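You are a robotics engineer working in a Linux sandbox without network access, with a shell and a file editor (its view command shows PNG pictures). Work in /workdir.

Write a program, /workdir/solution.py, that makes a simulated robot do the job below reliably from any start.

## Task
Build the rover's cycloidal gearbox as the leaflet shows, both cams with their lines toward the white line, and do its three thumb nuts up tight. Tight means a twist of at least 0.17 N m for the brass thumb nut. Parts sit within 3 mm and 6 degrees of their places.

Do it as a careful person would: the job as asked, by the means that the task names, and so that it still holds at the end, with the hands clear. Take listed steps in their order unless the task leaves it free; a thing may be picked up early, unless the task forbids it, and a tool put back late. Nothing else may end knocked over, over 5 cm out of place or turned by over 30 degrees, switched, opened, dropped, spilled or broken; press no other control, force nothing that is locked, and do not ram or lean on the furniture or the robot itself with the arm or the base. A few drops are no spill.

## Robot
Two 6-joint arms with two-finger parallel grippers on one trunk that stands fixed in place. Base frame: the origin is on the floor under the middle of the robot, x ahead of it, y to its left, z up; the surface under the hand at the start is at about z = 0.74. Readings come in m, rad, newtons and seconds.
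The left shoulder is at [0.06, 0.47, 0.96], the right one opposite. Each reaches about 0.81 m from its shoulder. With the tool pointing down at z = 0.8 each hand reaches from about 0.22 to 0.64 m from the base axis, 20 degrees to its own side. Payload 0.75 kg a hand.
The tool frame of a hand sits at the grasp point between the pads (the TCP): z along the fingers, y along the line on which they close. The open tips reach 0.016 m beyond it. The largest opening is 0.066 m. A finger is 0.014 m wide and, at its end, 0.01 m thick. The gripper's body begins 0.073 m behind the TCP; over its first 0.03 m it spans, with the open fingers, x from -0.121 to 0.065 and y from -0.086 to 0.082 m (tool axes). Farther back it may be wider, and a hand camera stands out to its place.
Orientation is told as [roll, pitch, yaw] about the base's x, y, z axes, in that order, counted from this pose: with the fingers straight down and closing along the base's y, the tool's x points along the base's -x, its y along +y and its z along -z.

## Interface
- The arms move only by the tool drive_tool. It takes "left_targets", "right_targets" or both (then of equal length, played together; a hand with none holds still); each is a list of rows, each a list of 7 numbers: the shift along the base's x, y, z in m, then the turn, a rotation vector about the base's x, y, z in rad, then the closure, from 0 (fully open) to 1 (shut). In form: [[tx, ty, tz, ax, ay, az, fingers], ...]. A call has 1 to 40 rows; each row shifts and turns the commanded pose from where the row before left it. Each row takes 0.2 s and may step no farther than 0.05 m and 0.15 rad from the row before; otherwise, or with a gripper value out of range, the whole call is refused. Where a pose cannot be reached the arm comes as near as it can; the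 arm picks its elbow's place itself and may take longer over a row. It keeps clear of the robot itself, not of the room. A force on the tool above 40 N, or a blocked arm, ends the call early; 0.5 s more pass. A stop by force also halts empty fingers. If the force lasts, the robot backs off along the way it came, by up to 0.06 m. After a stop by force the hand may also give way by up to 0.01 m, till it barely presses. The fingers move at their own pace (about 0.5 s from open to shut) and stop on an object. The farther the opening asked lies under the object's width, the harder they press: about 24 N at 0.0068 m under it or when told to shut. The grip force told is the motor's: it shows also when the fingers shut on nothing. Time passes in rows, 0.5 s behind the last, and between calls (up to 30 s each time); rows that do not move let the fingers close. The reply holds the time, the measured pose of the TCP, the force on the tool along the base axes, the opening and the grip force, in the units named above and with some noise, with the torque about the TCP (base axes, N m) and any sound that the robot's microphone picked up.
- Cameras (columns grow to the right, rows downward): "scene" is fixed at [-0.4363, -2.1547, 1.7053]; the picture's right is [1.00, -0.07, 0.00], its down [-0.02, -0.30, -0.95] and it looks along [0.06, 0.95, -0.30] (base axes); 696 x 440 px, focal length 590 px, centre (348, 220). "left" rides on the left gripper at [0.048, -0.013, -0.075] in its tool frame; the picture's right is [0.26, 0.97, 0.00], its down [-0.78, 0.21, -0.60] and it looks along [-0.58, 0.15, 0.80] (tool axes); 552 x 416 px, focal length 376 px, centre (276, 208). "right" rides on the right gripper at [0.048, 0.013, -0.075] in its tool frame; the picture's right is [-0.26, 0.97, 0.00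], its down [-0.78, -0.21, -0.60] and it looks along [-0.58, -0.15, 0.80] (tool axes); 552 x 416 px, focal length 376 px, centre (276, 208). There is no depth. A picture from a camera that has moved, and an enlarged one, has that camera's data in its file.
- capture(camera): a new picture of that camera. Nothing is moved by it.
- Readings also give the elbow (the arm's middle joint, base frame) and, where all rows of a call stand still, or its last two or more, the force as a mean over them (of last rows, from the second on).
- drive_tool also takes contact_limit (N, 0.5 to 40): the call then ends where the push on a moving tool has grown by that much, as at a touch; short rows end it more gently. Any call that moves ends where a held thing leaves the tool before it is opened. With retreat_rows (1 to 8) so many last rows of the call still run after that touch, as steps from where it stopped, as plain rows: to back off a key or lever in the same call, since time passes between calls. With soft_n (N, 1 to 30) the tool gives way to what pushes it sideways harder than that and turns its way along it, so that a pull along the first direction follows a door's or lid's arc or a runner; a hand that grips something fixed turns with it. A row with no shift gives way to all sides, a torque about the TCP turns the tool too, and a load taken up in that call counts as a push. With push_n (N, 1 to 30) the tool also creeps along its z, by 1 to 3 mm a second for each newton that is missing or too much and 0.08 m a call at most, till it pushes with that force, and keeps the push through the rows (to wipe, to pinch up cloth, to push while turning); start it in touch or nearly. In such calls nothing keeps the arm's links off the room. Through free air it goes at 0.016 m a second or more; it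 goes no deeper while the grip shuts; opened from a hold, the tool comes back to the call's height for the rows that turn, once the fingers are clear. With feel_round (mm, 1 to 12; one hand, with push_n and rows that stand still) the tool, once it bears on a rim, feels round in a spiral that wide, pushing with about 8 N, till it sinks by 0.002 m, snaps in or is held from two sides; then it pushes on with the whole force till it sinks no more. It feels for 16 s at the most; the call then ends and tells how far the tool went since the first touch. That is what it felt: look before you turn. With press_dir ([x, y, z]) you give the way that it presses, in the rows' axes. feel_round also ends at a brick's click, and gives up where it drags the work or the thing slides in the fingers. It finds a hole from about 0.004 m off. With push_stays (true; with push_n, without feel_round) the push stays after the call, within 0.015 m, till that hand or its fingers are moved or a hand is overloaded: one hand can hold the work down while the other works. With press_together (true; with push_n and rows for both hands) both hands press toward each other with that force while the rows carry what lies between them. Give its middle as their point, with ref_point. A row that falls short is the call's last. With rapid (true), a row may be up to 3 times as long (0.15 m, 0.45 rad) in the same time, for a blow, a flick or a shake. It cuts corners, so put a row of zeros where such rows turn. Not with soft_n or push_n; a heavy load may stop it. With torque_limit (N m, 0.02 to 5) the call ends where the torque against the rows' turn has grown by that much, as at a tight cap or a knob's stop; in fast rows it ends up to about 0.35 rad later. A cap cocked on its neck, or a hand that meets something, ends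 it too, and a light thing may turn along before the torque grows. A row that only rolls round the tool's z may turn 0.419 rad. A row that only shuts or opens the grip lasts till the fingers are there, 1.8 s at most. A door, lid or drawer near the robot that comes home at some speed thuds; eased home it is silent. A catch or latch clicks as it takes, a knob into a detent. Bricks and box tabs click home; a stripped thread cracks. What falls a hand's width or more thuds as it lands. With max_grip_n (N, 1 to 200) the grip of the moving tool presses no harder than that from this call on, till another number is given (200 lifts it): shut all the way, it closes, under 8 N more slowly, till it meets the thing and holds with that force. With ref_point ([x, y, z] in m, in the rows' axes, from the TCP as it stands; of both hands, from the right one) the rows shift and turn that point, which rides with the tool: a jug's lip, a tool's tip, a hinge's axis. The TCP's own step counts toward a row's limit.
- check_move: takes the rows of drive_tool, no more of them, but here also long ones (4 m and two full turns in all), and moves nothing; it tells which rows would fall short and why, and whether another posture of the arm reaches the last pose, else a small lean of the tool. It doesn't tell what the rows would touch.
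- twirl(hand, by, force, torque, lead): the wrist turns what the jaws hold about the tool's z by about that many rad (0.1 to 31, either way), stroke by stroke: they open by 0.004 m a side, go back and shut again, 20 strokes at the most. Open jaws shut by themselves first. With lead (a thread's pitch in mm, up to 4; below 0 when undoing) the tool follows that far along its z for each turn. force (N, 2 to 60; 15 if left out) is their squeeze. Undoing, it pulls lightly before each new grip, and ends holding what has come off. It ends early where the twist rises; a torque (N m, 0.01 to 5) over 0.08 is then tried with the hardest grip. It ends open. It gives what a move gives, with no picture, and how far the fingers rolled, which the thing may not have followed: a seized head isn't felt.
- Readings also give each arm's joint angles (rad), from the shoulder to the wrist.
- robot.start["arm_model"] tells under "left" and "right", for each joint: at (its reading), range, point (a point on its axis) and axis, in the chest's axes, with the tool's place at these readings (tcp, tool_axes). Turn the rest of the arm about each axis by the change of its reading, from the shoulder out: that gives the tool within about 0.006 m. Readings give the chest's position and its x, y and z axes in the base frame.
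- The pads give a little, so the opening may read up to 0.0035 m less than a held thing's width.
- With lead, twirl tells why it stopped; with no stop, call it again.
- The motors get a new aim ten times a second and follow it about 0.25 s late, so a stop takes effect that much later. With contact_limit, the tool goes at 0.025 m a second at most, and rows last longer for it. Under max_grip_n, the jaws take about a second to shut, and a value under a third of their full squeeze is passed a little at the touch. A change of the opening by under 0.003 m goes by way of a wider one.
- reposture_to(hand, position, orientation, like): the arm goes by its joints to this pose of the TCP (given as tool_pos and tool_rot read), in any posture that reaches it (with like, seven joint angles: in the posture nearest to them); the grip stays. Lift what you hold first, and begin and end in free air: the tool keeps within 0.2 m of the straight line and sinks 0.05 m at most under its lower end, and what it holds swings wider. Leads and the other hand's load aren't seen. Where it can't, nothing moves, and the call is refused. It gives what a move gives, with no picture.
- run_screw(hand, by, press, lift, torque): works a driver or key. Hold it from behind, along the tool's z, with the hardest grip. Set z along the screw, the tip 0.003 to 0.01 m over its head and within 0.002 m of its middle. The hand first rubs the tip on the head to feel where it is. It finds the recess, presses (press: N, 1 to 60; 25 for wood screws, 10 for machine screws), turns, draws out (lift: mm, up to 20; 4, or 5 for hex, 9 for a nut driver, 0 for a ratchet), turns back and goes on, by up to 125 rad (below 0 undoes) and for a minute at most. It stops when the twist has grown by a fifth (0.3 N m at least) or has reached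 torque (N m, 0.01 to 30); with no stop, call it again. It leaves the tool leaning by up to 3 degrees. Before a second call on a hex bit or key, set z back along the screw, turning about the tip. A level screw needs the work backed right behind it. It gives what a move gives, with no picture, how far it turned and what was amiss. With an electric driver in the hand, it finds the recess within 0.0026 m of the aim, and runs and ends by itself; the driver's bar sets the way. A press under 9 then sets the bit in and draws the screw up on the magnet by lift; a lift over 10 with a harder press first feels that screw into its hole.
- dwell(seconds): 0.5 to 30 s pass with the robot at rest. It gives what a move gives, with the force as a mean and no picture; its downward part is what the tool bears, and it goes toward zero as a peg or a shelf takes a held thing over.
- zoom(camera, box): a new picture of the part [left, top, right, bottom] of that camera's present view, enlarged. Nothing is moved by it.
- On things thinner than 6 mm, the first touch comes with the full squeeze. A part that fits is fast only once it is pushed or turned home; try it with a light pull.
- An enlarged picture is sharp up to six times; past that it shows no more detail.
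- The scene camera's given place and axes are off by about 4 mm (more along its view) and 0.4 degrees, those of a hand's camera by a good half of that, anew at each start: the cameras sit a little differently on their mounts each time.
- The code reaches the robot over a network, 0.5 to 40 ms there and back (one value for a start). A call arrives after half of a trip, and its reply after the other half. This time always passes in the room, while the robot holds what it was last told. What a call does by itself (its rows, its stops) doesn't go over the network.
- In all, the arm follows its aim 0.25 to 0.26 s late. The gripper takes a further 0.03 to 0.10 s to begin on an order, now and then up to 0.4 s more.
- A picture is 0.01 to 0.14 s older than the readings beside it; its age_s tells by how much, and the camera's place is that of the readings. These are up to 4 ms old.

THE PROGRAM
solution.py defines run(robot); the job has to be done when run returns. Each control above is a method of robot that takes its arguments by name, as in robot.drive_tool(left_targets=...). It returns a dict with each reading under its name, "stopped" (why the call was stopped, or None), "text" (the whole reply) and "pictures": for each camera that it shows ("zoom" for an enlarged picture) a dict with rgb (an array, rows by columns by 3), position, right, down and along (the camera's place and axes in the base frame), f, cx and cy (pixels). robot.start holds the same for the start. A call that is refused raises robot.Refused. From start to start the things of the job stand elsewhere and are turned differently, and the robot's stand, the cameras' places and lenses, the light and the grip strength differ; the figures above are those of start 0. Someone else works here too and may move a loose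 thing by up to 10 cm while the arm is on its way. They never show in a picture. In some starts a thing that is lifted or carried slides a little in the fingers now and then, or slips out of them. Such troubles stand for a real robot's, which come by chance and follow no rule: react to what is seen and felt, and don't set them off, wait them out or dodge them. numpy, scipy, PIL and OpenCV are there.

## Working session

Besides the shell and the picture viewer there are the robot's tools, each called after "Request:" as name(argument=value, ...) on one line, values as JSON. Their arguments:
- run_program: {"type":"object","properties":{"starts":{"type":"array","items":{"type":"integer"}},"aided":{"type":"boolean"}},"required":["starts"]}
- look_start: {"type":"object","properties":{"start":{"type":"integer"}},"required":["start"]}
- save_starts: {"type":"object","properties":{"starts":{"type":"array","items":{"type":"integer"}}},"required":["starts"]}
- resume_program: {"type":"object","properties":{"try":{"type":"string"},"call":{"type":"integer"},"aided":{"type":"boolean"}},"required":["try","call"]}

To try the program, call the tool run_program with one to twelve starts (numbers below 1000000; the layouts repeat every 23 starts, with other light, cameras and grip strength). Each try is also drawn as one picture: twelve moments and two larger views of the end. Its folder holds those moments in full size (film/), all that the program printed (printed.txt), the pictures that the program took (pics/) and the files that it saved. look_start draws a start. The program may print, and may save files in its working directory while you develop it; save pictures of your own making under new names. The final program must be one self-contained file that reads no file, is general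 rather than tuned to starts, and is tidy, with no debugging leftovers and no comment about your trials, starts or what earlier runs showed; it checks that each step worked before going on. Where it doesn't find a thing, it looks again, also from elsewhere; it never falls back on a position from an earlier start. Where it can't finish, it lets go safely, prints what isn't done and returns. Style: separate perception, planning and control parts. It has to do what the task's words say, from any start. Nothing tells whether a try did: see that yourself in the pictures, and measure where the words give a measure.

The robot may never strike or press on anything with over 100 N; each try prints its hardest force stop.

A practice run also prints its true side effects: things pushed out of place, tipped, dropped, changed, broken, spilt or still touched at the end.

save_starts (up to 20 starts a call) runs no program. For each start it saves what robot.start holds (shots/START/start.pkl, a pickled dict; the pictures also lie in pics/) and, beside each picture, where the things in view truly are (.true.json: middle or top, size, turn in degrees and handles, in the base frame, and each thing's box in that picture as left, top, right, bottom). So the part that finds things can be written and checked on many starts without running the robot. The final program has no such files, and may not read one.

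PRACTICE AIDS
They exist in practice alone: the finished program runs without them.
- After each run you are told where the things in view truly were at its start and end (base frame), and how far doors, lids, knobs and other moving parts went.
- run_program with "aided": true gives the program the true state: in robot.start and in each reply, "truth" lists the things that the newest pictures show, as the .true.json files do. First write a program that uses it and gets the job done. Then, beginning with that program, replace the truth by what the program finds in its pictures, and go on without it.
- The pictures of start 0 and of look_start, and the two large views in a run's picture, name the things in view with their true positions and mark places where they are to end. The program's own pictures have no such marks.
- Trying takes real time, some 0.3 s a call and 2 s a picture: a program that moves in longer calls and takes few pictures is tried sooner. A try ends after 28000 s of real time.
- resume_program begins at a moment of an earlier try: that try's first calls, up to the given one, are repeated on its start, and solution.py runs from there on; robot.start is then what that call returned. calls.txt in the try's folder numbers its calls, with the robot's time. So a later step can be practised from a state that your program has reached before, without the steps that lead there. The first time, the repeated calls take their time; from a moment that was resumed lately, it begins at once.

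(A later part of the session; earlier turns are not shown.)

```bash
cd /workdir && cat src/00_head.py src/22_parts.py src/24_kinds.py src/44_plan.py
```

```text
"""Builds the cycloidal gearbox with two soft-jointed arms and their hand cameras.

Lengths are in mm and angles in rad, except at the robot's interface. A pose is a 4 x 4 matrix.
The file has five parts: geometry, shapes, perception, planning and control.
"""
import itertools
from dataclasses import dataclass

import cv2
import numpy as np
from scipy import ndimage

cv2.setNumThreads(1)

TABLE_Z = 740.0
UP = np.array([0.0, 0.0, 1.0])
TURN = 2 * np.pi
DEG = np.pi / 180


class Trouble(Exception):
    """A step did not work out; its text says what was seen or felt."""


class Stopped(Trouble):
    """The robot ended a move early."""


PLATE_Z = TABLE_Z + 56.0
ECCENTRIC = 2.5
LAYER = 8.0
PINS = polar(38.0, np.arange(7) * TURN / 7)
STUDS = polar(60.0, 30 * DEG + np.arange(3) * TURN / 3)
DRIVE_HOLES = polar(20.0, np.arange(6) * TURN / 6)
SHOULDER_Z, STUD_TOP = 22.4, 43.9
TIP_X, TIP_Z = 3.6, 15.6


def d_outline(radius, flat, x=0.0):
    outline = ring(radius, step=0.5)
    return np.c_[np.minimum(outline[:, 0], flat) + x, outline[:, 1]]


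def bar(x0, x1, half):
    return np.array([[x0, -half], [x1, -half], [x1, half], [x0, half]])


def housing_shape():
    """The plate with its shaft, pins and studs. The origin is the shaft's foot; x runs along the white line."""
    shape = Shape(70, 0.25)
    shape.solid(shape.r < 68.6, -7.4, 0)
    shape.circle(68.95, -0.6)
    shape.circle(68.95, -7.4, weight=0.6)
    shape.polygon(bar(5.9, 28.0, 1.05), 0.1, weight=2)
    for at in PINS:
        shape.solid(np.hypot(shape.x - at[0], shape.y - at[1]) < 2.8, 0, 20.6)
        shape.barrel(3, 0, 19.8, at)
        shape.circle(3, 0, at, 0.7)
        shape.circle(3, 19.9, at)
    for at in STUDS:
        distance = np.hypot(shape.x - at[0], shape.y - at[1])
        shape.solid(distance < 5.8, 0, SHOULDER_Z - 0.4)
        shape.solid(distance < 2.75, 0, STUD_TOP - 0.4)
        shape.barrel(6, 0, SHOULDER_Z - 0.5, at)
        shape.circle(6, 0, at, 0.7)
        shape.circle(6, SHOULDER_Z - 0.5, at)
        shape.barrel(2.92, SHOULDER_Z, STUD_TOP - 1, at)
        shape.circle(2.05, STUD_TOP, at, 0.6)
    shaft = d_outline(4, 2.55)
    shape.solid(shape.within(shaft), 0, 15.2)
    shape.curve(shaft, 0, 0.7)
    shape.curve(shaft, 15.15)
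    shape.barrel(4, 0, 15, weight=0.5)
    return shape


def stand_shape():
    """The foot and the motor under the housing's plate, in the housing's frame."""
    shape = Shape(130, 1.0)
    shape.solid((abs(shape.x) < 85.5) & (abs(shape.y) < 80.5), -56, -51)
    shape.solid(np.hypot(abs(shape.x) - 74, abs(shape.y) - 69) < 6, -56, -47)
    shape.solid((shape.x > 0) & (shape.x < 113.5) & (abs(shape.y - 30) < 19.5), -48, -10)
    shape.solid((shape.x > 0) & (shape.x < 119.5) & (abs(shape.y - 30) < 8), -37, -21)
    return shape


def cam_shape(hole_x, line_from):
    shape, hole = Shape(8.7, 0.1), d_outline(4.3, 2.82, hole_x)
    shape.solid((shape.r < 8.5) & ~ndimage.binary_dilation(shape.within(hole), iterations=3), 0, LAYER)
    shape.circle(8.6, LAYER, step=0.5)
    shape.circle(8.6, 0, step=0.5)
    shape.barrel(8.6, 0, LAYER)
    shape.curve(hole, LAYER)
    shape.polygon(bar(line_from, 8.15, 0.8), LAYER + 0.1, step=0.5)
    return shape


def bearing_shape():
    shape = Shape(12.7, 0.1)
    shape.solid((shape.r < 12.45) & (shape.r > 9.0), 0.8, LAYER - 0.85)
    shape.solid((shape.r < 11.7) & (shape.r > 9.8), 0, LAYER)
    for radius, z, weight in ((12.55, 7.15, 0.6), (12.55, 0.7, 0.6), (10.0, 8, 1), (11.45, 8, 1), (8.87, 7.2, 0.6), (8.87, 0.8, 0.6)):
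        shape.circle(radius, z, weight=weight, step=0.6)
    shape.barrel(12.55, 0.8, 7.2)
    return shape


def disc_shape(valley):
    """A six-lobed cycloid with a valley at this angle; the drive holes begin on x."""
    t = np.linspace(0, TURN, 264, endpoint=False)
    path, normal = 38 * np.exp(1j * t) - ECCENTRIC * np.exp(7j * t), 38 * np.exp(1j * t) - 7 * ECCENTRIC * np.exp(7j * t)
    rim = (path - 8.4 * normal / abs(normal)) * np.exp(1j * valley)
    shape, outline = Shape(32.2, 0.15), np.c_[rim.real, rim.imag]
    body = shape.within(outline) & (shape.r > 13.0)
    for z in (0, LAYER):
        shape.curve(outline, z)
        shape.circle(12.85, z)
        for at in DRIVE_HOLES:
            shape.circle(5.4, z, at, 1 if z else 0.5)
            body &= np.hypot(shape.x - at[0], shape.y - at[1]) > 5.55
    shape.solid(body, 0, LAYER)
    return shape


def roller_shape():
    shape = Shape(8.1, 0.1)
    shape.solid((shape.r < 7.9) & (shape.r > 3.4), 1.4, 20.5)
    shape.solid((shape.r < 6.4) & (shape.r > 4.4), 0, 22)
    for radius, z, weight in ((8, 20.5, 1), (8, 1.4, 1), (6.5, 22, 0.6), (4.3, 22, 0.6), (3.3, 21, 1.3)):
        shape.circle(radius, z, weight=weight, step=0.5)
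    shape.barrel(8, 1.5, 20.5)
    return shape


def hub_shape():
    shape, hexagon = Shape(25.7, 0.15), polar(10.9, np.arange(6) * TURN / 6)
    shape.solid(shape.r < 25.35, 14.9, 18.7)
    shape.solid(shape.r < 12.7, 14.9, 28.7)
    shape.solid(shape.within(hexagon), 14.9, 45.6)
    for radius, z, weight in ((25.5, 14.9, 1), (25.5, 18.75, 1), (24.85, 19.4, 0.5), (12.85, 19.4, 0.6), (12.85, 28.7, 0.7)):
        shape.circle(radius, z, weight=weight)
    shape.barrel(12.85, 19.4, 28.7)
    shape.polygon(hexagon * 0.955, 46, 2)
    for corner in hexagon:
        shape.line((*corner, 31), (*corner, 45))
    for at in DRIVE_HOLES:
        shape.solid(np.hypot(shape.x - at[0], shape.y - at[1]) < 2.35, 0.3, 15)
        shape.barrel(2.5, 1.5, 15, at, 1.5)
    return shape


def cover_shape():
    """Two rings and three arms; the first arm lies along x."""
    shape = Shape(69.2, 0.25)
    body = (shape.r < 46.9) & (shape.r > 34.3) | (shape.r < 23.4)
    for angle in np.arange(3) * TURN / 3:
        turn = rot(UP * angle)[:2, :2]
        u, v = (turn[0, k] * shape.x + turn[1, k] * shape.y for k in (0, 1))
        body = (body | (np.hypot(u - np.clip(u, 0, 60), v) < 8.8)) & (np.hypot(u - 60, v) > 3.7)
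        for z in (0, LAYER):
            shape.circle(3.5, z, turn @ [60, 0], 1.5 if z else 0.5)
            shape.curve((polar(9, np.linspace(-1.5, 1.5, 34)) + [60, 0]) @ turn.T, z, keep=slice(1, -1))
            for side, (start, end) in itertools.product((-9, 9), ((23, 32), (47.5, 59))):
                shape.line((*turn @ [start, side], z), (*turn @ [end, side], z))
            for radius, gap in ((47.15, 0.21), (34.05, 0.29), (23.6, 0.42)):
                shape.curve(polar(radius, angle + np.linspace(gap, TURN / 3 - gap, int(radius * 2))), z, keep=slice(1, -1))
    shape.circle(14.6, 0)
    shape.circle(14.6, LAYER)
    shape.solid(body & (shape.r > 14.85), 0, LAYER)
    return shape


def nut_shape():
    """A knurled head on a narrow collar."""
    shape = Shape(12.5, 0.1)
    shape.solid((shape.r < 11.8) & (shape.r > 3.45), 6, 15)
    shape.solid((shape.r < 11.2) & (shape.r > 3.45), 5, 16)
    shape.solid((shape.r < 6.35) & (shape.r > 3.45), 0, 16)
    for radius, z, weight in ((11.4, 16, 0.8), (3.3, 16, 3.5), (12.1, 15, 0.05), (12.1, 5.8, 0.2), (11.5, 5, 0.5), (6.5, 0, 0.8), (3.3, 0, 3.5)):
        shape.circle(radius, z, weight=weight, step=0.5)
    shape.barrel(12.2, 6.5, 15, weight=0.5)
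    shape.barrel(6.5, 0, 5)
    return shape


def finger_corners(opening, side, depth):
    """The corners of one wedge-shaped finger in the tool frame, from its tip back by depth."""
    return np.array([[x, side * (opening / 2 + y), TIP_Z - d] for d in (0, depth)
                     for x in (TIP_X - 5 - 0.348 * d, TIP_X + 5 + 0.198 * d) for y in (0.05 + 0.094 * d, 1.7 + 0.442 * d)])


def finger_outline(opening, eye):
    """The edges of both fingers' ends that stand against the background."""
    shape = Shape(1)
    shape.solid(shape.r < 0.3, -0.1, 0.1)
    for side in (-1, 1):
        corners = finger_corners(opening, side, 22)
        rays = corners - eye
        hull = cv2.convexHull((rays[:, :2] / rays[:, 2:]).astype(np.float32), returnPoints=False).ravel()
        for a, b in zip(hull, np.roll(hull, -1)):
            if min(a, b) < 4:
                shape.line(corners[a], corners[b], 2 if max(a, b) < 4 else 1)
    return shape


def plate_outline():
    shape = Shape(1)
    shape.solid(shape.r < 0.3, -0.1, 0.1)
    shape.circle(68.95, -0.6)
    return shape


HOUSING, STAND, PLATE = housing_shape(), stand_shape(), plate_outline()


@dataclass(eq=False)
class Kind:
    """A kind of part. It looks the same when turned by period (0 if round).

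    Each way in which it can rest after a fall counts as a kind too; rests lists them all, the upright one first."""
    name: str
    count: int
    shape: Shape
    period: float
    face: float         # the height of the face that it is found by
    rings: tuple        # the radii of that face's round edges
    tint: tuple         # that face's log red over green, blue over green and green, all over the table's
    tint_spread: tuple

    def __post_init__(self):
        flat = ndimage.binary_erosion(abs(self.shape.high - self.face) < 0.8, iterations=int(0.6 / self.shape.cell))
        spots = np.c_[self.shape.x[flat], self.shape.y[flat], self.shape.high[flat]]
        self.face_points = spots[np.linspace(0, len(spots) - 1, 150).astype(int)]
        self.upright, self.rests, self.frame = self, [self], np.eye(4)

    def add_rest(self, lean, middle, period):
        """Adds the next way to rest, in which the part leans farther than in those before."""
        shape = Tipped(self.shape, middle, lean)
        rest = Kind(f"fallen {self.name}", self.count, shape, period, shape.top, (), self.tint, self.tint_spread)
        rest.upright, rest.rests, rest.frame = self, self.rests, shape.frame
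        rest.face_points = apply(shape.frame, 0.88 * self.shape.points[::4] + 0.12 * UP * middle)
        self.rests.append(rest)
        return rest


GOLD_CAM = Kind("gold cam", 1, cam_shape(-ECCENTRIC, 0.7), TURN, 8, (8.6,), (0.24, -0.6, -0.35), (0.2, 0.42, 0.75))
RED_CAM = Kind("red cam", 1, cam_shape(ECCENTRIC, 5.8), TURN, 8, (8.6,), (1.25, 0.06, -1.3), (0.7, 0.25, 0.8))
BEARING = Kind("ball bearing", 2, bearing_shape(), 0, 8, (8.9, 12.4), (0.04, -0.04, -0.42), (0.14, 0.14, 0.6))
ORANGE_DISC = Kind("orange disc", 1, disc_shape(0.0), TURN / 6, 8, (12.85, 31), (0.52, -1.0, -0.25), (0.33, 0.6, 0.45))
BLUE_DISC = Kind("blue disc", 1, disc_shape(TURN / 12), TURN / 6, 8, (12.85, 31), (-0.52, 0.52, -0.43), (0.35, 0.3, 0.45))
ROLLER = Kind("roller", 7, roller_shape(), 0, 22, (3.4, 7.7), (0, 0, 0.35), (0.1, 0.1, 0.27))
HUB = Kind("output hub", 1, hub_shape(), TURN / 6, 18.7, (25.3,), (0.01, 0.01, -0.05), (0.12, 0.13, 0.7))
COVER = Kind("cover", 1, cover_shape(), TURN / 3, 8, (14.6, 23.6, 34, 47.1), (-0.78, -0.24, -0.07), (0.48, 0.22, 0.45))
NUT = Kind("thumb nut", 3, nut_shape(), 0, 16, (3.3, 11.5), (0.26, -0.72, -0.15), (0.22, 0.42, 0.7))
ASKEW_NUT, LYING_NUT, FLIPPED_NUT = (NUT.add_rest(lean * DEG, 10.5, period) for lean, period in ((46, TURN), (90, TURN), (180, 0)))
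LYING_ROLLER = ROLLER.add_rest(90 * DEG, 11, TURN / 2)
KINDS = (GOLD_CAM, RED_CAM, BEARING, ORANGE_DISC, BLUE_DISC, ROLLER, HUB, COVER, NUT)
CAM_IN = {ORANGE_DISC: GOLD_CAM, BLUE_DISC: RED_CAM}
CAM_LINES = {GOLD_CAM: (2.0, 7.6, -1), RED_CAM: (6.2, 7.8, 1)}      # x from, x to, and whether darker or brighter


@dataclass(eq=False)
class Seat:
    """Where a part belongs in the housing's frame.

    Coming down, it meets what it fits on at the height mouth. The last stretch, thread, has to be screwed.
    It is let go no lower than drop above its place, lest it or the fingers drag what lies below."""
    kind: Kind
    pose: np.ndarray
    mouth: float
    thread: float
    drop: float


@dataclass(eq=False)
class Part:
    kind: Kind
    pose: np.ndarray
    score: float = 0.0
    seat: Seat = None
    staged: bool = False    # whether it has been set down once already for a better grip
    turned: float = 0.0     # how far the fingers have turned it on its thread


# ======================================================================================
# Planning: which hand takes which part, and how
# ======================================================================================

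CARRY_Z = PLATE_Z + 70.0
STROKE_STEP = 7.5 * DEG
NUT_OPENING = 34.0
TILTS = np.array([-36, -30, -20, -10, 0, 6, 12, 18, 24, 30, 36, 42, 48, 53]) * DEG


def seat_at(kind, x, y, z, mouth, yaw=0.0, thread=0.0, drop=0.0):
    return Seat(kind, pose_of((x, y, z), yaw=yaw), mouth, thread, drop)


SEATS = [
    seat_at(GOLD_CAM, ECCENTRIC, 0, 0, 15.8),
    seat_at(BEARING, ECCENTRIC, 0, 0, LAYER),
    seat_at(ORANGE_DISC, ECCENTRIC, 0, 0, LAYER, drop=1.5),
    seat_at(RED_CAM, -ECCENTRIC, 0, LAYER, 15.8, drop=1.5),
    seat_at(BEARING, -ECCENTRIC, 0, LAYER, 2 * LAYER, drop=1.5),
    seat_at(BLUE_DISC, -ECCENTRIC, 0, LAYER, 2 * LAYER, drop=1.5),
    *[seat_at(ROLLER, *PINS[k], 0, 21.0, drop=4.5) for k in (0, 3, 5, 2, 4, 1, 6)],
    seat_at(HUB, 0, 0, 1.1, 2 * LAYER, drop=3.0),
    seat_at(COVER, 0, 0, SHOULDER_Z, STUD_TOP, 30 * DEG),
    *[seat_at(NUT, *stud, SHOULDER_Z + LAYER, STUD_TOP - 1, thread=7.0) for stud in STUDS],
]


@dataclass(eq=False)
class Grip:
    """A way to hold a part. Grips of one family differ only by the part's symmetry."""
    kind: Kind
    pose: np.ndarray    # the tool's pose in the part's frame
    width: float
    opening: float      # how far the fingers open on their way down
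    tip: float          # the height of the fingertips on the part
    family: int
    cost: float


def pad_place(tilt, tip, top, shallow=False):
    """The tilted tool's position at which the pads end at the height tip and their part under top is centred on the origin.

    In a shallow grip only a fifth of that part reaches past the origin."""
    pad = np.array([(x, 0, FINGER_END - depth) for x in np.linspace(-PAD_HALF, PAD_HALF, 29) for depth in np.arange(0, 30, 0.5)])
    pad = pad @ hand_turn(0, tilt).T
    lift = tip - pad[:, 2].min()
    covering = pad[pad[:, 2] + lift < top, 0]
    return np.array([-np.quantile(covering, 0.5 + 0.3 * np.sign(tilt)) if shallow else -covering.mean(), 0, lift])


@dataclass
class Hold:
    """Where the pads go on a part: at middle along a heading and aside of it, first and then every step degrees (0 all round).

    They cover the part from the height tip up to top, or else up to its own top."""
    width: float
    opening: float
    tip: float = 1.2
    top: float = np.inf
    first: int = 0
    step: int = 0
    middle: float = 0.0
    aside: float = 0.0
    cost: float = 0.0


def disc_holds(valley):
    """A disc is held across two lobes, either straight opposite or beside a valley."""
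    opposite = [Hold(64.2, MAX_OPENING, first=valley, step=60, middle=middle, cost=1.0 + 0.03 * middle ** 2) for middle in (-4, 0, 4)]
    return opposite + [Hold(58.2, MAX_OPENING, first=valley + 30, step=60, middle=middle, cost=0.01 * (abs(middle) - 10) ** 2)
                       for middle in (-13, -10, -7, 0, 7, 10, 13)]


def fallen_holds(shape, tip, top):
    """A fallen part is best held straight across its axis, but any heading will do to move it."""
< truncated lines 361-375 >
...st, middle in ((0, 57), (180, -57))],
    NUT: [Hold(24.4, NUT_OPENING, 6.0)],
    ASKEW_NUT: fallen_holds(ASKEW_NUT.shape, 4, 16),
    LYING_NUT: fallen_holds(LYING_NUT.shape, 4, 16),
    FLIPPED_NUT: [Hold(24.4, NUT_OPENING, 1.2, 10)],
}


def grips_of(kind, tilts, round_step, lifts=(0,), shallows=(False,)):
    """The grips at each of a kind's holds; the pads may sit higher than the hold has them, by a lift."""
    grips, families = [], {}
    for (number, hold), lift, shallow, tilt in itertools.product(enumerate(HOLDS[kind]), lifts, shallows, tilts):
        tip, top = hold.tip + lift, min(hold.top, kind.shape.top - 0.7)
        if top - tip < 4.2:
            continue
        pose = pose_of(pad_place(tilt, tip, top, shallow) + (hold.middle, hold.aside, 0), hand_turn(0, tilt))
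        for heading in range(hold.first, hold.first + 360, hold.step or round_step):
            family = families.setdefault((number, lift, shallow, tilt, heading % round(kind.period / DEG) if kind.period else 0), len(families))
            cost = hold.cost + 0.4 * lift + shallow * (1.5 + 0.6 * lift) + (tilt / 0.5) ** 2
            grips.append(Grip(kind, pose_of(yaw=heading * DEG) @ pose, hold.width, hold.opening, tip, family, cost))
    return grips


GRIPS = {kind: grips_of(kind, TILTS, 15) for kind in HOLDS}


@dataclass(eq=False)
class Move:
    """One hand takes a part to its seat, or else to one of some (place, cost) on the table."""
    cost: float
    arm: object
    part: Part
    grip: Grip
    taking: float       # the share of the cost that lies in taking the part
    places: list = None


class Planner:
    """Weighs grips by the arm's strain and the hand's room. It shuns the tool poses at which something failed."""

    def __init__(self, arms, bench):
        self.arms, self.bench, self.failures = arms, bench, []

    def strains(self, arm, places, holds, reach=MAX_STRETCH):
        """For each of a part's places and each hold on it, the strain of standing there and of carrying it above."""
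        tools = places[..., None, :, :] @ holds
        raised = tools.copy()
        raised[..., 2, 3] += np.maximum(CARRY_Z - places[..., None, 2, 3], 0)
        return arm.strain(tools, reach) + np.where(np.isfinite(arm.strain(raised, reach + 13)), 0, np.inf)

    def weigh(self, arm, part, place, holds, openings, least_room=0.15, reach=MAX_STRETCH):
        place = shifted(place, UP * max(TABLE_Z - place[2, 3], 0))
        costs = self.strains(arm, place, holds, reach)
        chosen = np.isfinite(costs)
        if chosen.any():
            tools = place @ holds[chosen]
            room = self.bench.room(tools, np.broadcast_to(openings, len(holds))[chosen], part, place[0, 3] + part.kind.shape.radius + 8)
            costs[chosen] += np.where(room > least_room, np.maximum(room, 0.1) ** -2, np.inf)
            for failed in self.failures:
                turned = 3 - np.einsum("nij,ij->n", tools[:, :3, :3], failed[:3, :3])
                costs[chosen] += 3 * np.exp(-turned / 0.3 - (length(tools[:, :2, 3] - failed[:2, 3]) / 25) ** 2)
        return costs

    def costs(self, arm, part, place, leaving=False, grips=None):
        """For each grip, the cost of taking the part from a place or leaving it there."""
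        grips = grips or GRIPS[part.kind]
        openings = [min(grip.width + 2, MAX_OPENING) if leaving else grip.opening for grip in grips]
        return self.weigh(arm, part, place, np.array([grip.pose for grip in grips]), openings) + [grip.cost for grip in grips]

    def release_places(self, seat):
        """The places at and over a seat where a part may be let go, with the cost of the drop."""
        drops = [drop for drop in (0, 1.5, 3, 4.5) if seat.drop <= drop < seat.mouth - seat.pose[2, 3] - seat.thread - 3]
        return [(shifted(self.bench.housing @ seat.pose, UP * (seat.thread + drop)), 0.2 * drop) for drop in drops]

    def table_places(self, part):
        period = part.kind.period
        yaws = np.arange(0, period - 1e-6, min(period / 3, 30 * DEG)) if period else [0.0]
        return np.array([pose_of((*spot, TABLE_Z), yaw=yaw) for spot in self.bench.free_spots(part) for yaw in yaws])

    def pair(self, arm, part, taking, leaving, places=None):
        """The best move, from the costs of each grip at both of its ends."""
        totals = taking + family_best(part.kind, leaving)
        return Move(totals.min(), arm, part, GRIPS[part.kind][totals.argmin()], taking[totals.argmin()], places)

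    def staged(self, part, leaving):
        """The best move to a free place on the table, its cost counting the move that follows; leaving is that one's end."""
        kind, places = part.kind, self.table_places(part)
        taking = {arm: self.costs(arm, part, part.pose) for arm in self.arms}
        holds, own = np.array([grip.pose for grip in GRIPS[kind]]), np.array([grip.cost for grip in GRIPS[kind]])
        hopes = length(places[:, :2, 3] - part.pose[:2, 3]) / 2000 + self.crowding(part, places[:, :2, 3]) / 300
        for some in np.array_split(np.arange(len(places)), 1 + len(places) // 40):
            strains = {arm: self.strains(arm, places[some], holds) + own for arm in self.arms}
            hopes[some] += sum(np.min([(strains[arm] + family_best(kind, end[arm])).min(1) for arm in self.arms], 0) for end in (taking, leaving))
        moves = []
        for count, number in enumerate(np.argsort(hopes)[:80]):
            there = {arm: self.costs(arm, part, places[number]) for arm in self.arms}
            onward = min(self.pair(arm, part, there[arm], leaving[arm]).cost for arm in self.arms)
            for arm in self.arms:
                moves.append(self.pair(arm, part, taking[arm], there[arm], [(places[number], 0)]))
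                moves[-1].cost = 0.4 * moves[-1].cost + onward + 1.5
            if count > 10 and min(move.cost for move in moves) < hopes[number] + 4:
                break
        return min(moves, key=lambda move: move.cost)

    def crowding(self, part, spots):
        """How far other things reach into a hand's length round each spot."""
        near = sum(np.maximum(shape.radius + 90 - length(spots - pose[:2, 3]), 0) for shape, pose in self.bench.bodies(part))
        return near + np.maximum(DECK_X + 170 - spots[:, 0], 0)

    def next_move(self, seat):
        """The best move toward filling a seat, or None. Parts that lie on the gearbox, or that it would hem in, are moved away first."""
        for part in self.bench.parts:
            astray = part.seat is None and (is_perched(part.pose) or part.kind.upright is not seat.kind and self.gets_hemmed_in(part))
            move = self.rescue(part) if astray else None
            if move:
                return move
        parts = [part for part in self.bench.loose(seat.kind) if part.kind is seat.kind]
        if parts:
            return self.best_move(parts, {arm: self.release_places(seat) for arm in self.arms}, True)
        part = self.bench.loose(seat.kind)[0]
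        return self.best_move([part], {arm: self.righting_places(arm, part) for arm in self.arms}, False)

    def best_move(self, parts, places, seats):
        """The best move of one of some like parts toward one of each arm's (place, cost), which may be at their seat."""
        leaving = {arm: np.min([self.costs(arm, parts[0], place, True) + cost for place, cost in places[arm]], 0) for arm in self.arms}
        moves = [self.pair(arm, part, self.costs(arm, part, part.pose), leaving[arm], None if seats else places[arm])
                 for part in parts for arm in self.arms]
        best = min(moves, key=lambda move: move.cost)
        if best.cost > (1e6 if best.part.staged else 3 if seats else 8):
            best = min(best, self.staged(best.part, leaving), key=lambda move: move.cost)
        return best if best.cost < (1e6 if best.part.staged else 14 if seats else 25) else self.rescue(best.part)

    def righting_places(self, arm, part):
        """(place, cost) at which a fallen part is a quarter turn at most nearer to standing, or falls there by itself.

        They lie across the arm's way, so that the hand can tilt far to both sides."""
        shape, spots = part.kind.shape, self.bench.free_spots(part)
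        handy = np.argsort(abs(length(spots - arm.linkage.shoulder[:2]) - 450) / 2 + self.crowding(part, spots))[:5]
        places = [pose_of((*spot, TABLE_Z), yaw=arm.linkage.bearing(spot) + yaw * DEG) for spot in spots[handy] for yaw in (-105, -75, 75, 105)]
        return [(place @ shape.frame_at(max(shape.lean - 90 * DEG, 0) + short * DEG) @ inverse(shape.frame), (short / 8) ** 2)
                for place in places for short in (0, 5, 10, 14)]

    def gets_hemmed_in(self, part):
        """Whether the part will be much harder to take by its turn than beside the gearbox as it is."""
        if part.staged or not 0 < part.pose[0, 3] - self.bench.housing[0, 3] or abs(part.pose[1, 3] - self.bench.housing[1, 3]) > 200:
            return False
        turn = max(number for number, seat in enumerate(SEATS) if seat.kind is part.kind.upright)
        now, later = (Planner(self.arms, self.bench.built(part, seats)) for seats in (filter(self.bench.part_at, SEATS), SEATS[:turn]))
        if min(later.costs(arm, part, part.pose).min() for arm in self.arms) < 8:
            return False
        return later.any_grip(part).cost > now.any_grip(part).cost + 2

    def rescue(self, part):
        """A move that gets hold of a part at all, or else of a neighbour that may be in the way; or None."""
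        moves = (self.any_grip(each) for each in [part, *self.bench.neighbours(part)])
        return next((move for move in moves if np.isfinite(move.cost)), None)

    def any_grip(self, part):
        """The best move of a part to a free place, from a much finer choice of grips."""
        grips = grips_of(part.kind, np.arange(-39, 61, 3) * DEG, 4, (0, 1.5, 3, 4.5), (False, True))
        costs = np.array([self.costs(arm, part, part.pose, grips=grips) for arm in self.arms])
        arm, grip = np.unravel_index(costs.argmin(), costs.shape)
        return Move(costs.min(), self.arms[arm], part, grips[grip], costs.min(), self.refuges(self.arms[arm], part))

    def refuges(self, arm, part):
        """Free (place, cost) on the table that are handy for this arm, and not far off for the other."""
        places = self.table_places(part)
        away = {each: length(places[:, :2, 3] - each.linkage.shoulder[:2]) for each in self.arms}
        costs = np.maximum(away[arm] - 500, 0) / 100 + np.max(list(away.values()), 0) / 200
        return [(places[k], costs[k]) for k in np.argsort(costs)[:80]]

    def still_good(self, move):
        """Whether a move's grip suits the part where it has now been seen."""
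        cost = self.weigh(move.arm, move.part, move.part.pose, move.grip.pose[None], move.grip.opening)[0]
        return move.grip.kind is move.part.kind and cost + move.grip.cost < 1.3 * move.taking + 0.5

    def placing(self, hand, places):
        """The best of some (place, cost) for the part as it sits in the hand, turned as its symmetry allows.

        Where the fingers reach lower than planned, the place is raised by as much."""
        places = [(shifted(place, UP * max(hand.grip.tip - hand.tip(), 0)), cost) for place, cost in places]
        turns = np.array([pose_of(yaw=yaw) for yaw in np.arange(0, TURN - 1e-6, hand.part.kind.period or 7.5 * DEG)])
        holds, opening = turns @ inverse(hand.held), min(hand.grip.width + 2, MAX_OPENING)
        costs = np.array([self.weigh(hand, hand.part, place, holds, opening, 0.01, MAX_STRETCH + 4) + cost for place, cost in places])
        if not np.isfinite(costs.min()):
            raise Trouble(f"the {hand.part.kind.name} cannot be put down as it sits in the fingers")
        place, turn = np.unravel_index(costs.argmin(), costs.shape)
        return places[place][0] @ turns[turn]

    def turning(self, nut):
        """The hand that can turn a nut farthest in one stroke, its first pose from the nut's foot, and the stroke's angle."""
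        headings, best = np.arange(2 * TURN, 0, -STROKE_STEP), (0.0, None, None, 0.0)
        for arm, tilt in itertools.product(self.arms, TILTS[TILTS >= 0]):
            grip = pose_of(pad_place(tilt, 5.0, 15), hand_turn(0, tilt))
            poses = np.array([pose_of(yaw=heading) @ grip for heading in headings])
            tools = pose_of(apply(self.bench.housing, nut.seat.pose[:3, 3])) @ poses
            possible = (arm.strain(tools, MAX_STRETCH - 6) < 1.2) & (self.bench.room(tools, NUT_OPENING, nut, slack=2) > 1)
            runs, count = ndimage.label(possible)
            for run in (runs == number + 1 for number in range(count)):
                worth = (run.sum() - 1) / (1 + 2 * tilt)
                if worth > best[0]:
                    best = (worth, arm, poses[run][0], (run.sum() - 1) * STROKE_STEP)
        if best[3] < 0.6:
            raise Trouble("no hand can turn the nut")
        return best[1:]


def view_pose(arm, point, distance, turn):
    """The tool's pose with these axes that has the point in the camera's view, above the fingertips."""
    sight = arm.mount[:3, :3] @ [0, -0.2, 0.98]
    return pose_of(point - turn @ (arm.mount[:3, 3] + sight * distance), turn)


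def best_view(arm, bench, point, distance, steepness=2.0, shunned=()):
    """A handy pose from which to look at a point: steeply down, and from another side than the shunned cameras."""
    bearing = arm.linkage.bearing(point)
    poses = np.array([view_pose(arm, point, distance * farther, hand_turn(bearing + heading, tilt, roll)) for farther, heading, tilt, roll in
                      itertools.product((1, 1.25, 1.6), (-0.6, 0, 0.6), np.arange(-0.6, 0.9, 0.15), (0, -0.9, 0.9, -1.8, 1.8, -2.6, 2.6))])
    sights = (poses @ arm.mount)[:, :3, 3] - point
    costs = arm.strain(poses) + steepness * np.arccos(sights[:, 2] / length(sights)) ** 2 + 2 * (length(sights) / distance - 1)
    costs += 0.08 * (3 - np.einsum("nij,ij->n", poses[:, :3, :3], arm.tool()[:3, :3]))
    passing = point + np.linspace(0, 1, 40)[:, None, None] * sights - bench.housing[:3, 3]
    screened = (length(passing[..., :2]) < 72) & (passing[..., 2] < STUD_TOP)
    costs += 4 * (screened.any(0) & (length(passing[0, :, :2]) > 72))
    for camera in shunned:
        costs += 3 * np.exp(-(length(sights + point - camera[:3, 3]) / (0.6 * distance)) ** 2)
    for k in np.argsort(costs)[:np.isfinite(costs).sum()]:
        if poses[k, 2, 3] > CARRY_Z + 15 and bench.room(poses[k:k + 1], MAX_OPENING, slack=10)[0] > 1:
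            return poses[k]
    raise Trouble(f"the {arm.side} arm finds no place to look from")


def family_best(kind, costs):
    """For each grip, the least cost in its family."""
    families = np.array([grip.family for grip in GRIPS[kind]])
    best = np.full(families.max() + 1, np.inf)
    np.minimum.at(best, families, costs)
    return best[families]
```

```bash
cd /workdir && cat src/50_arm.py; cat dev/cy.py dev/vw.py dev/harness.py; grep -n "hub\|cover" runs/047_start77/notes.txt | head -30
```

```text
# ======================================================================================
# Control: one arm
# ======================================================================================

FRICTION_BAND = np.array([5.0, 12.5, 10.0, 3.0, 3.5, 7.0]) / 1000
JOINT_STIFFNESS = np.array([43.0, 265, 227, 10, 37, 20]) * 1000
TRUSTED_ROWS = 60


def closure_for(opening):
    return float(np.clip(1 - opening / MAX_OPENING, 0, 1))


class Arm:
    """Moves one soft arm. It keeps track of the command and makes up for sag and joint friction.

    Rows only shift the command, and it creeps off; so it is set outright every so many rows and after each stop."""

    def __init__(self, robot, side):
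        self.robot, self.side, start = robot, side, robot.start
        chest = pose_of(np.array(start["chest position"]) * 1000, rot(rotvec(np.array(start["chest axes"], float).T)))
        self.linkage = Linkage(start["arm_model"][side], chest)
        self.offsets, self.closure = np.zeros(6), 0.0
        self.band, self.droop = FRICTION_BAND.copy(), np.zeros(6)
        self.read(start)
        self.command, self.trusted = self.joints.copy(), 0
        given = start["pictures"][side]
        camera = pose_of(np.array(given["position"]) * 1000, rot(rotvec(np.c_[given["right"], given["down"], given["along"]])))
        self.given_mount = self.mount = inverse(self.tool()) @ camera

    def read(self, reply):
        roll, pitch, yaw = reply[f"{self.side}_tool_rot"]
        turn = rot([0, 0, yaw]) @ rot([0, pitch, 0]) @ rot([roll, 0, 0]) @ FINGERS_DOWN
        angles = np.array(reply[f"{self.side}_joint angles"])[MOVING_JOINTS]
        joints = self.linkage.solve(pose_of(np.array(reply[f"{self.side}_tool_pos"]) * 1000, turn), angles)
        self.joints = angles if joints is None else joints
        self.opening = reply[f"{self.side}_gripper_width"] * 1000
        self.reply = reply

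    def tool(self):
        """Where the tool truly is, as far as calibration tells."""
        return self.linkage.forward(self.joints + self.offsets)[0]

    def strain(self, poses, reach=MAX_STRETCH):
        return self.linkage.strain(poses, reach, self.offsets)

    def look(self):
        """A view: a new picture and the camera's pose. It follows a move, which leaves fresh readings."""
        picture = Picture(self.robot.capture(camera=self.side)["pictures"][self.side])
        picture.mask_fingers(self.opening, self.mount, 3)
        return picture, self.tool() @ self.mount

    def receive(self, reply):
        self.read(reply)
        if reply["stopped"] or "out of reach" in reply["text"]:
            self.command, self.trusted = self.neutral(self.joints + self.offsets), 0
            raise Stopped(f"the {self.side} arm ended a move early: {reply['stopped'] or 'it fell short of a pose'}")

    def reposture(self, command):
        """Sets the command outright to these joint angles."""
        pose = self.linkage.forward(command)[0]
        turn = pose[:3, :3] @ FINGERS_DOWN
        angles = [np.arctan2(turn[2, 1], turn[2, 2]), -np.arcsin(turn[2, 0]), np.arctan2(turn[1, 0], turn[0, 0])]
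        try:
            reply = self.robot.reposture_to(hand=self.side, position=(pose[:3, 3] / 1000).tolist(),
                                            orientation=[float(a) for a in angles], like=np.insert(command, 2, 0).tolist())
        except self.robot.Refused:
            return
        self.command, self.trusted = command, TRUSTED_ROWS
        self.receive(reply)

    def play(self, commands, **options):
        """Sends joint commands, one a row where the step allows it."""
        if self.trusted <= 0:
            self.reposture(self.command)
        commands = np.clip(commands, *(self.linkage.limits + (0.001, -0.001)).T)
        poses = [self.linkage.forward(joints)[0] for joints in [self.command, *commands]]
        rows = []
        for step in (difference(b, a) for a, b in zip(poses, poses[1:])):
            count = int(max(length(step[:3]) / 49, length(step[3:]) / 0.148)) + 1
            rows += [[*(step[:3] / 1000 / count).tolist(), *(step[3:] / count).tolist(), float(self.closure)]] * count
        self.trusted -= len(rows)
        for first in range(0, len(rows), 40):
            try:
                self.receive(self.robot.drive_tool(**{f"{self.side}_targets": rows[first:first + 40]}, **options))
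            except self.robot.Refused as refusal:
                self.command, self.trusted = self.neutral(self.joints + self.offsets), 0
                raise Stopped(f"the {self.side} arm refused a move: {refusal}") from refusal
        self.command = np.array(commands[-1])

    def neutral(self, joints):
        """The command under which the arm rests at these true joint angles."""
        return joints - self.offsets - self.linkage.sag(joints) - self.droop

    def bend(self, joints, way=-UP):
        """How far the command must lie beyond the joints for each newton that the tool presses this way."""
        return way @ self.linkage.forward(joints)[1][:3] / JOINT_STIFFNESS

    def follow(self, path, push=None, load=0.0, let_up=True, way=-UP):
        """Takes the true joint angles along a path. The command leads by the friction, and lets up at the end.

        With push, the tool then presses this way with so many newtons; with load, it presses down all the time.
        Without either, the path is in free air and teaches the friction."""
        path = np.array([self.joints + self.offsets, *path])
        ways = np.clip(np.diff(path, axis=0) / 4e-4, -1, 1)
        neutral = np.array([self.neutral(joints) + load * self.bend(joints) for joints in path])
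        commands = [neutral[0] + ways[0] * self.band, *(neutral[1:] + ways * self.band)]
        if push:
            commands += [commands[-1] + push * share * self.bend(path[-1], way) for share in np.linspace(0, 1, 2 + int(push / 2))[1:]]
        self.play(commands + [commands[-1]] * 2 + [neutral[-1]] * let_up)
        if push is None and not load:
            miss = np.clip(self.joints + self.offsets - path[-1], -0.01, 0.01) * (abs(ways[-1]) == 1)
            self.droop = np.clip(self.droop + 0.17 * miss, -0.012, 0.012)
            self.band = np.clip(self.band - 0.17 * miss * ways[-1], 0.5 * FRICTION_BAND, 2 * FRICTION_BAND)

    def line(self, pose, start, speed=40.0):
        """Joint angles, one set a row, along the straight line from the start angles to a pose."""
        here, path = self.linkage.forward(start)[0], [start]
        step = difference(pose, here)
        count = int(max(length(step[:3]) / speed, length(step[3:]) / 0.13)) + 1
        for share in np.arange(1, count + 1) / count:
            path.append(self.linkage.solve(nudged(here, step * share), path[-1]))
            if path[-1] is None:
                raise Trouble(f"the {self.side} arm cannot reach along a line")
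        return path[1:]

    def arc(self, pose, start):
        """Joint angles along the way that the joints take by themselves to a pose, lifted where it would dip."""
        goal = self.linkage.posture(pose, MAX_STRETCH + 8)
        if goal is None:
            raise Trouble(f"the {self.side} arm cannot reach a pose")
        probes = [self.linkage.forward(start + (goal - start) * share)[0] for share in np.linspace(0, 1, 7)]
        strides = np.array([difference(b, a) for a, b in zip(probes, probes[1:])])
        count = int(6 * max(length(strides[:, :3]).max() / 44, length(strides[:, 3:]).max() / 0.135)) + 1
        path = []
        for share in np.arange(1, count + 1) / count:
            joints = start + (goal - start) * share
            passing = self.linkage.forward(joints)[0]
            dip = (1 - share) * probes[0][2, 3] + share * pose[2, 3] - passing[2, 3]
            lifted = self.linkage.solve(shifted(passing, UP * dip), joints) if dip > 0.1 else None
            path.append(joints if lifted is None else lifted)
        return path

    def travel(self, pose, before=(), after=()):
        """Goes straight through the poses before, swings over to the pose, and goes straight through those after."""
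        path = [self.joints + self.offsets]
        for stop in before:
            path += self.line(stop, path[-1])
        path += self.arc(pose, path[-1])
        for stop in after:
            path += self.line(stop, path[-1], 25)
        self.follow(path[1:-1] + [0.25 * path[-2] + 0.75 * path[-1], path[-1]])

    def slide(self, pose, speed=10.0, push=None):
        self.follow(self.line(pose, self.joints + self.offsets, speed), push)

    def detour(self, goals, point, still):
        """Joint angles that take a point of the tool through goals while some joints stay still, and the worst lean on the way."""
        free, path, lean = [k for k in range(6) if k not in still], [self.joints + self.offsets], 0.0
        weights = np.array([1, 1, 1, 3, 3, 30])
        for goal in goals:
            joints = path[-1].copy()
            for _ in range(4):
                tool, rates = self.linkage.forward(joints)
                miss = np.r_[apply(goal, point) - apply(tool, point), difference(goal, tool)[3:]]
                rates[:3] += np.cross(rates[3:].T, tool[:3, :3] @ point).T
                joints[free] += np.clip(np.linalg.lstsq(rates[:, free] * weights[:, None], miss * weights, rcond=None)[0], -0.2, 0.2)
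            overreaches = ELBOW in free and self.linkage.stretch(tool) > max(MAX_STRETCH + 4, self.linkage.stretch(self.tool()))
            lean = np.inf if overreaches or length(miss[:3]) > 0.5 else max(lean, length(miss[3:]))
            path.append(joints)
        return path[1:], lean

    def inch(self, goals, point, push=None, way=-UP):
        """Takes a point of the tool through nearby goals. The waist and the elbow, whose friction is hard to
        foresee, stay still as long as the wrist can stand in for them without leaning the tool much."""
        detours = [self.detour(goals, point, still) for still in ((WAIST, ELBOW), (ELBOW,), (WAIST,), ())]
        path, lean = min(detours, key=lambda detour: max(detour[1], 1.2 * DEG))
        if lean > 4 * DEG:
            raise Trouble(f"the {self.side} arm is at the end of its reach")
        self.follow(path, push, way=way)

    def set_opening(self, opening, squeeze=200):
        """Moves the fingers, with the arm pushing on nothing; they press with so many newtons at most."""
        self.closure = closure_for(opening)
        self.play([self.neutral(self.joints + self.offsets)] * 2, max_grip_n=squeeze)


import pickle,glob,sys,numpy as np
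for r in sorted(glob.glob('/workdir/runs/%s*'%sys.argv[1])):
    L=pickle.load(open(r+'/log.pkl','rb'))[0]
    S={int(l.split()[0]):int(l.split()[2]) for l in open(r+'/notes.txt') if ' STATE ' in l}
    last={};out={k:[] for k in('gold cam','red cam','orange lobed disc','blue lobed disc','output hub')};fresh=set()
    for l in L:
        if l[0]=='call':
            for t in l[4].get('truth') or []:
                p=t['centre']
                if t['name'] in out and p[2]>0.79 and p[2]<0.822: last[t['name']]=t['yaw'];fresh.add(t['name'])
            if l[1] in S:
                for k in out: out[k].append('%4d'%((last[k]+90+30)%60-30) if k in fresh else '   .')
                fresh=set()
    print(r[-11:])
    for k in out:
        if 'cam' in k or len(sys.argv)>2: print('  ',k[:4],''.join(out[k]))
from lk import *
run=sys.argv[1];lk=looks(run);ims=[]
for c in map(int,sys.argv[2:]):
    c=max(k for k in lk if k<=c);im=draw(view_of(lk[c]),[]);cv2.putText(im,str(c),(5,20),0,0.7,(255,0,0),2);ims.append(im)
while len(ims)%3 and len(ims)>3: ims.append(ims[0]*0)
Image.fromarray(np.vstack([np.hstack(ims[i:i+3]) for i in range(0,len(ims),3)])).save('/workdir/pics/a.png')
import resource,pickle,base64,traceback,time,zlib
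np.set_printoptions(precision=2,suppress=True,linewidth=170)
LOG=[];CALLS=[0];LINES=[]
def note(*a):
    open('notes.txt','a').write('%d '%CALLS[0]+' '.join(('%.2f'%x if isinstance(x,float) else str(x)) for x in a)+'\n')
class Proxy:
    Refused=Exception
    def __init__(s,r): s.r=r;s.start=r.start;s.Refused=r.Refused
    def __getattr__(s,n):
        f=getattr(s.r,n)
        def g(**k):
            o=f(**k);CALLS[0]+=1
            LOG.append(('call',CALLS[0],n,k,{a:b for a,b in o.items() if a!='pictures'}));return o
        return g
def traced(cls,name,after):
    f=getattr(cls,name) if cls else globals()[name]
    def g(*a,**k):
        o=f(*a,**k);after(o,*a,**k);return o
    setattr(cls,name,g) if cls else globals().__setitem__(name,g)
for _k in KINDS:
    for _r in _k.rests[1:]: _r.name='fallen%d_%s'%(round(_r.shape.lean/DEG),_k.name[-6:].strip())
KN={r.name:r for k in KINDS for r in k.rests}
def dump(job):
    return dict(calls=CALLS[0],start={k:(v if k!='pictures' else {c:{a:b for a,b in p.items() if a!='rgb'} for c,p in v.items()}) for k,v in job.hands[0].robot.start.items()},
        hands=[{k:v for k,v in vars(h).items() if k not in('robot','bench','linkage','part','grip','reply')} for h in job.hands],housing=job.bench.housing,
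        parts=[(p.kind.name,p.seat and SEATS.index(p.seat),{k:v for k,v in vars(p).items() if k not in('kind','seat')}) for p in job.bench.parts],hand=job.hands.index(job.hand),n=getattr(job,'n',0))
def restore(robot,st):
    robot.start=st['start'];job=Job(robot);CALLS[0]=st['calls'];job.bench.housing=st['housing'];job.bench.parts=[Part(KN[n],seat=None if k is None else SEATS[k],**d) for n,k,d in st['parts']];job.hand=job.hands[st['hand']];job.n=st.get('n',sum(p.seat is not None for p in job.bench.parts))
    for h,d in zip(job.hands,st['hands']): vars(h).update(d)
    return job
def _look(o,h): LOG.append(('look',CALLS[0],h.side,o[1].copy(),h.mount.copy(),h.opening,dict(f=o[0].f,cx=o[0].centre[0]+.5,cy=o[0].centre[1]+.5),h.part and h.part.kind.name,h.held,h.bench.housing,[(p.kind.name,p.pose.copy(),p.seat is not None) for p in h.bench.parts]))
traced(Arm,'look',_look)
def _follow(o,h,path,*a,**k): LOG.append(('follow',CALLS[0],h.side,np.array(path),h.joints+h.offsets,h.part and h.part.kind.name))
traced(Arm,'follow',_follow)
def _move(m,*a,**k): m and note('MOVE',m.part.kind.name,m.arm.side,'tilt %d'%round(-np.arcsin(m.grip.pose[2,0])/DEG),'cost',float(m.cost),'w',m.grip.width,'seat' if m.places is None else 'stage',m.part.pose[:2,3].round(),'t=%d'%m.arm.reply['time_s'])
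traced(Planner,'next_move',_move)
traced(Job,'reseat',lambda o,j,p:note('MOVE reseat',p.kind.name))
def _held(f,kind,held,*a,**k): d=difference(f.pose,held);note(' held',f.score,f.count,d[:3],d[3:]/DEG)
traced(None,'fit_held',_held)
def _tab(f,kind,pose,view,others,reach,*a):
    d=difference(f.pose,pose);note(' locate',kind.name[:9],f.score,f.count,d[:3],'%.1f'%(d[5]/DEG),'LEAN %.0f'%(lean_of(f.pose)/DEG) if lean_of(f.pose)>2*DEG else '')
traced(None,'fit_near_table',_tab)
def _inch(o,h,goals,point,*a,**k): note(' inch',apply(h.tool(),point)-apply(goals[-1],point),difference(h.tool(),goals[-1])[3:]/DEG)
traced(Arm,'inch',_inch)
traced(Hand,'sight_housing',lambda o,h,*a:note(' housing',difference(o,h.bench.housing)[:3],difference(o,h.bench.housing)[3:]/DEG))
traced(Hand,'sink',lambda o,h,t,d:note(' sink',(h.tool()@h.held)[:3,3]-t[:3,3]))
traced(None,'fit_at_seat',lambda f,k,s,*a:note(' INSPECT',k.name,f.score,f.count,difference(f.pose,s)[:3],difference(f.pose,s)[3:]/DEG))
traced(Job,'look_for',lambda o,j,k,at:note('LOOKFOR',k.name,at,j.bench.parts[-1].kind.name,j.bench.parts[-1].pose[:2,3],j.bench.lacks(k)))
traced(Job,'look_at',lambda o,j,p,*a:note('LOOKAT',p.round()))
traced(Job,'take_stock',lambda o,j,s:note('STOCK',' '.join('%s(%d,%d)%.2f'%(p.kind.name[:3],*p.pose[:2,3],p.score) for p in j.bench.parts)))
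traced(Planner,'turning',lambda o,*a:note('MOVE turning',o[0].side,'tilt %d span %d'%(round(np.arccos(-o[1][2,2])/DEG),round(o[2]/DEG))))
traced(Hand,'swing',lambda o,h,foot,first,angles,*a:note(' tw' if h.closure==1 else ' op',float(o),float(np.dot(h.reply[h.side+'_wrist_torque'],h.tool()[:3,2])),(h.tool()[:3,3]-(pose_of(foot,yaw=-angles[-1])@first)[:3,3]).round(),float(angles[-1])))
traced(Hand,'stroke',lambda o,h,n,*a:note(' stroke',float(o[0]),np.array(o[1]),float(n.turned/TURN)))
traced(Job,'learn_from',lambda o,j,h,v,f:note(' cal',h.side,f and '%.2f'%f.score))
_print=print
NP=[0]
def print(*a):
    note('PRINT',*a);NP[0]+=1
    if NP[0]<7 or a[0]=='end' or 'Traceback' in str(a[0]) or 'Not done' in str(a[0]): _print(CALLS[0],' '.join(map(str,a)).replace('Trying again: ','').replace(' ended a move early','')[:(85 if str(a[0]).startswith(('Trying','While')) else 330)])
traced(Arm,'set_opening',lambda o,h,w,*a:note(' opening',float(w),h.opening,h.reply[h.side+'_finger_force']))
def pick_state(robot):
    S=[pickle.loads(zlib.decompress(base64.b64decode(s))) for s in STATE];st=robot.start
    def gap(s):
        h=s['hands'][s['hand']];side=h['side'];p=st['pictures'].get(side) if st.get('pictures') else None
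        T=Linkage(s['start']['arm_model'][side],pose_of((0,0,960))).forward(h['joints'])[0]
        return length(np.array(p['position'])*1000-(T@h['given_mount'])[:3,3]) if p else length(np.array(st[side+'_tool_pos'])*1000-T[:3,3]) if side+'_tool_pos' in st else 1e9
    g=[gap(s) for s in S];note('RESUME',np.array(g));return S[int(np.argmin(g))]
def run(robot):
    robot=Proxy(robot);states={}
    try:
        if STATE: job=restore(robot,pick_state(robot))
        else: job=Job(robot);job.prepare();print(len(job.bench.parts),'parts',job.bench.housing[:2,3])
        states[CALLS[0]]=pickle.dumps(dump(job));note('STATE')
        for n,seat in enumerate(SEATS):
            if FIRST<=n<LAST and n>=getattr(job,'n',0):
                job.fill(seat);job.n=n+1;states[CALLS[0]]=pickle.dumps(dump(job));note('STATE',n+1)
        job.stand_back();print('end',job.hand.reply['time_s'],'cpu %d'%time.process_time(),'MB',resource.getrusage(0).ru_maxrss//1024)
    except Trouble as t: print('Not done',t)
    except Exception: print('Traceback',traceback.format_exc()[-300:])
    pickle.dump((LOG,states),open('log.pkl','wb'))

def truth(name):
    for l in LOG[::-1]:
        if l[0]=='call':
            for t in l[4].get('truth') or []:
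                if name in t['name']: return t['yaw']
            if 'truth' not in l[4]: break
    return np.nan
traced(Hand,'sight_cam',lambda o,h,k,v:note(' CAM',k.name,o if o is None else float(o/DEG),'true',truth(k.name)+90,'held' if h.part else ''))
74:156  locate cover 0.94 77 [ 0.12  1.8  -0.01] -4.2 
345:441 MOVE output hub left tilt 24 cost 2.48 w 18.90 seat [485. 253.] t=803
371:470  INSPECT output hub 0.81 508 [-0.96  1.31  0.66] [0.18 0.1  2.69]
373:470 MOVE cover right tilt 0 cost 0.15 w 18.00 seat [ 529. -402.] t=833
374:473  locate cover 0.95 1393 [-0.67 -0.79 -0.33] 4.3 
375:476  locate cover 0.94 875 [-0.34  0.08  0.15] 0.1 
391:492  INSPECT cover 0.89 484 [-0.46  0.25  1.03] [0.26 0.47 0.19]
```

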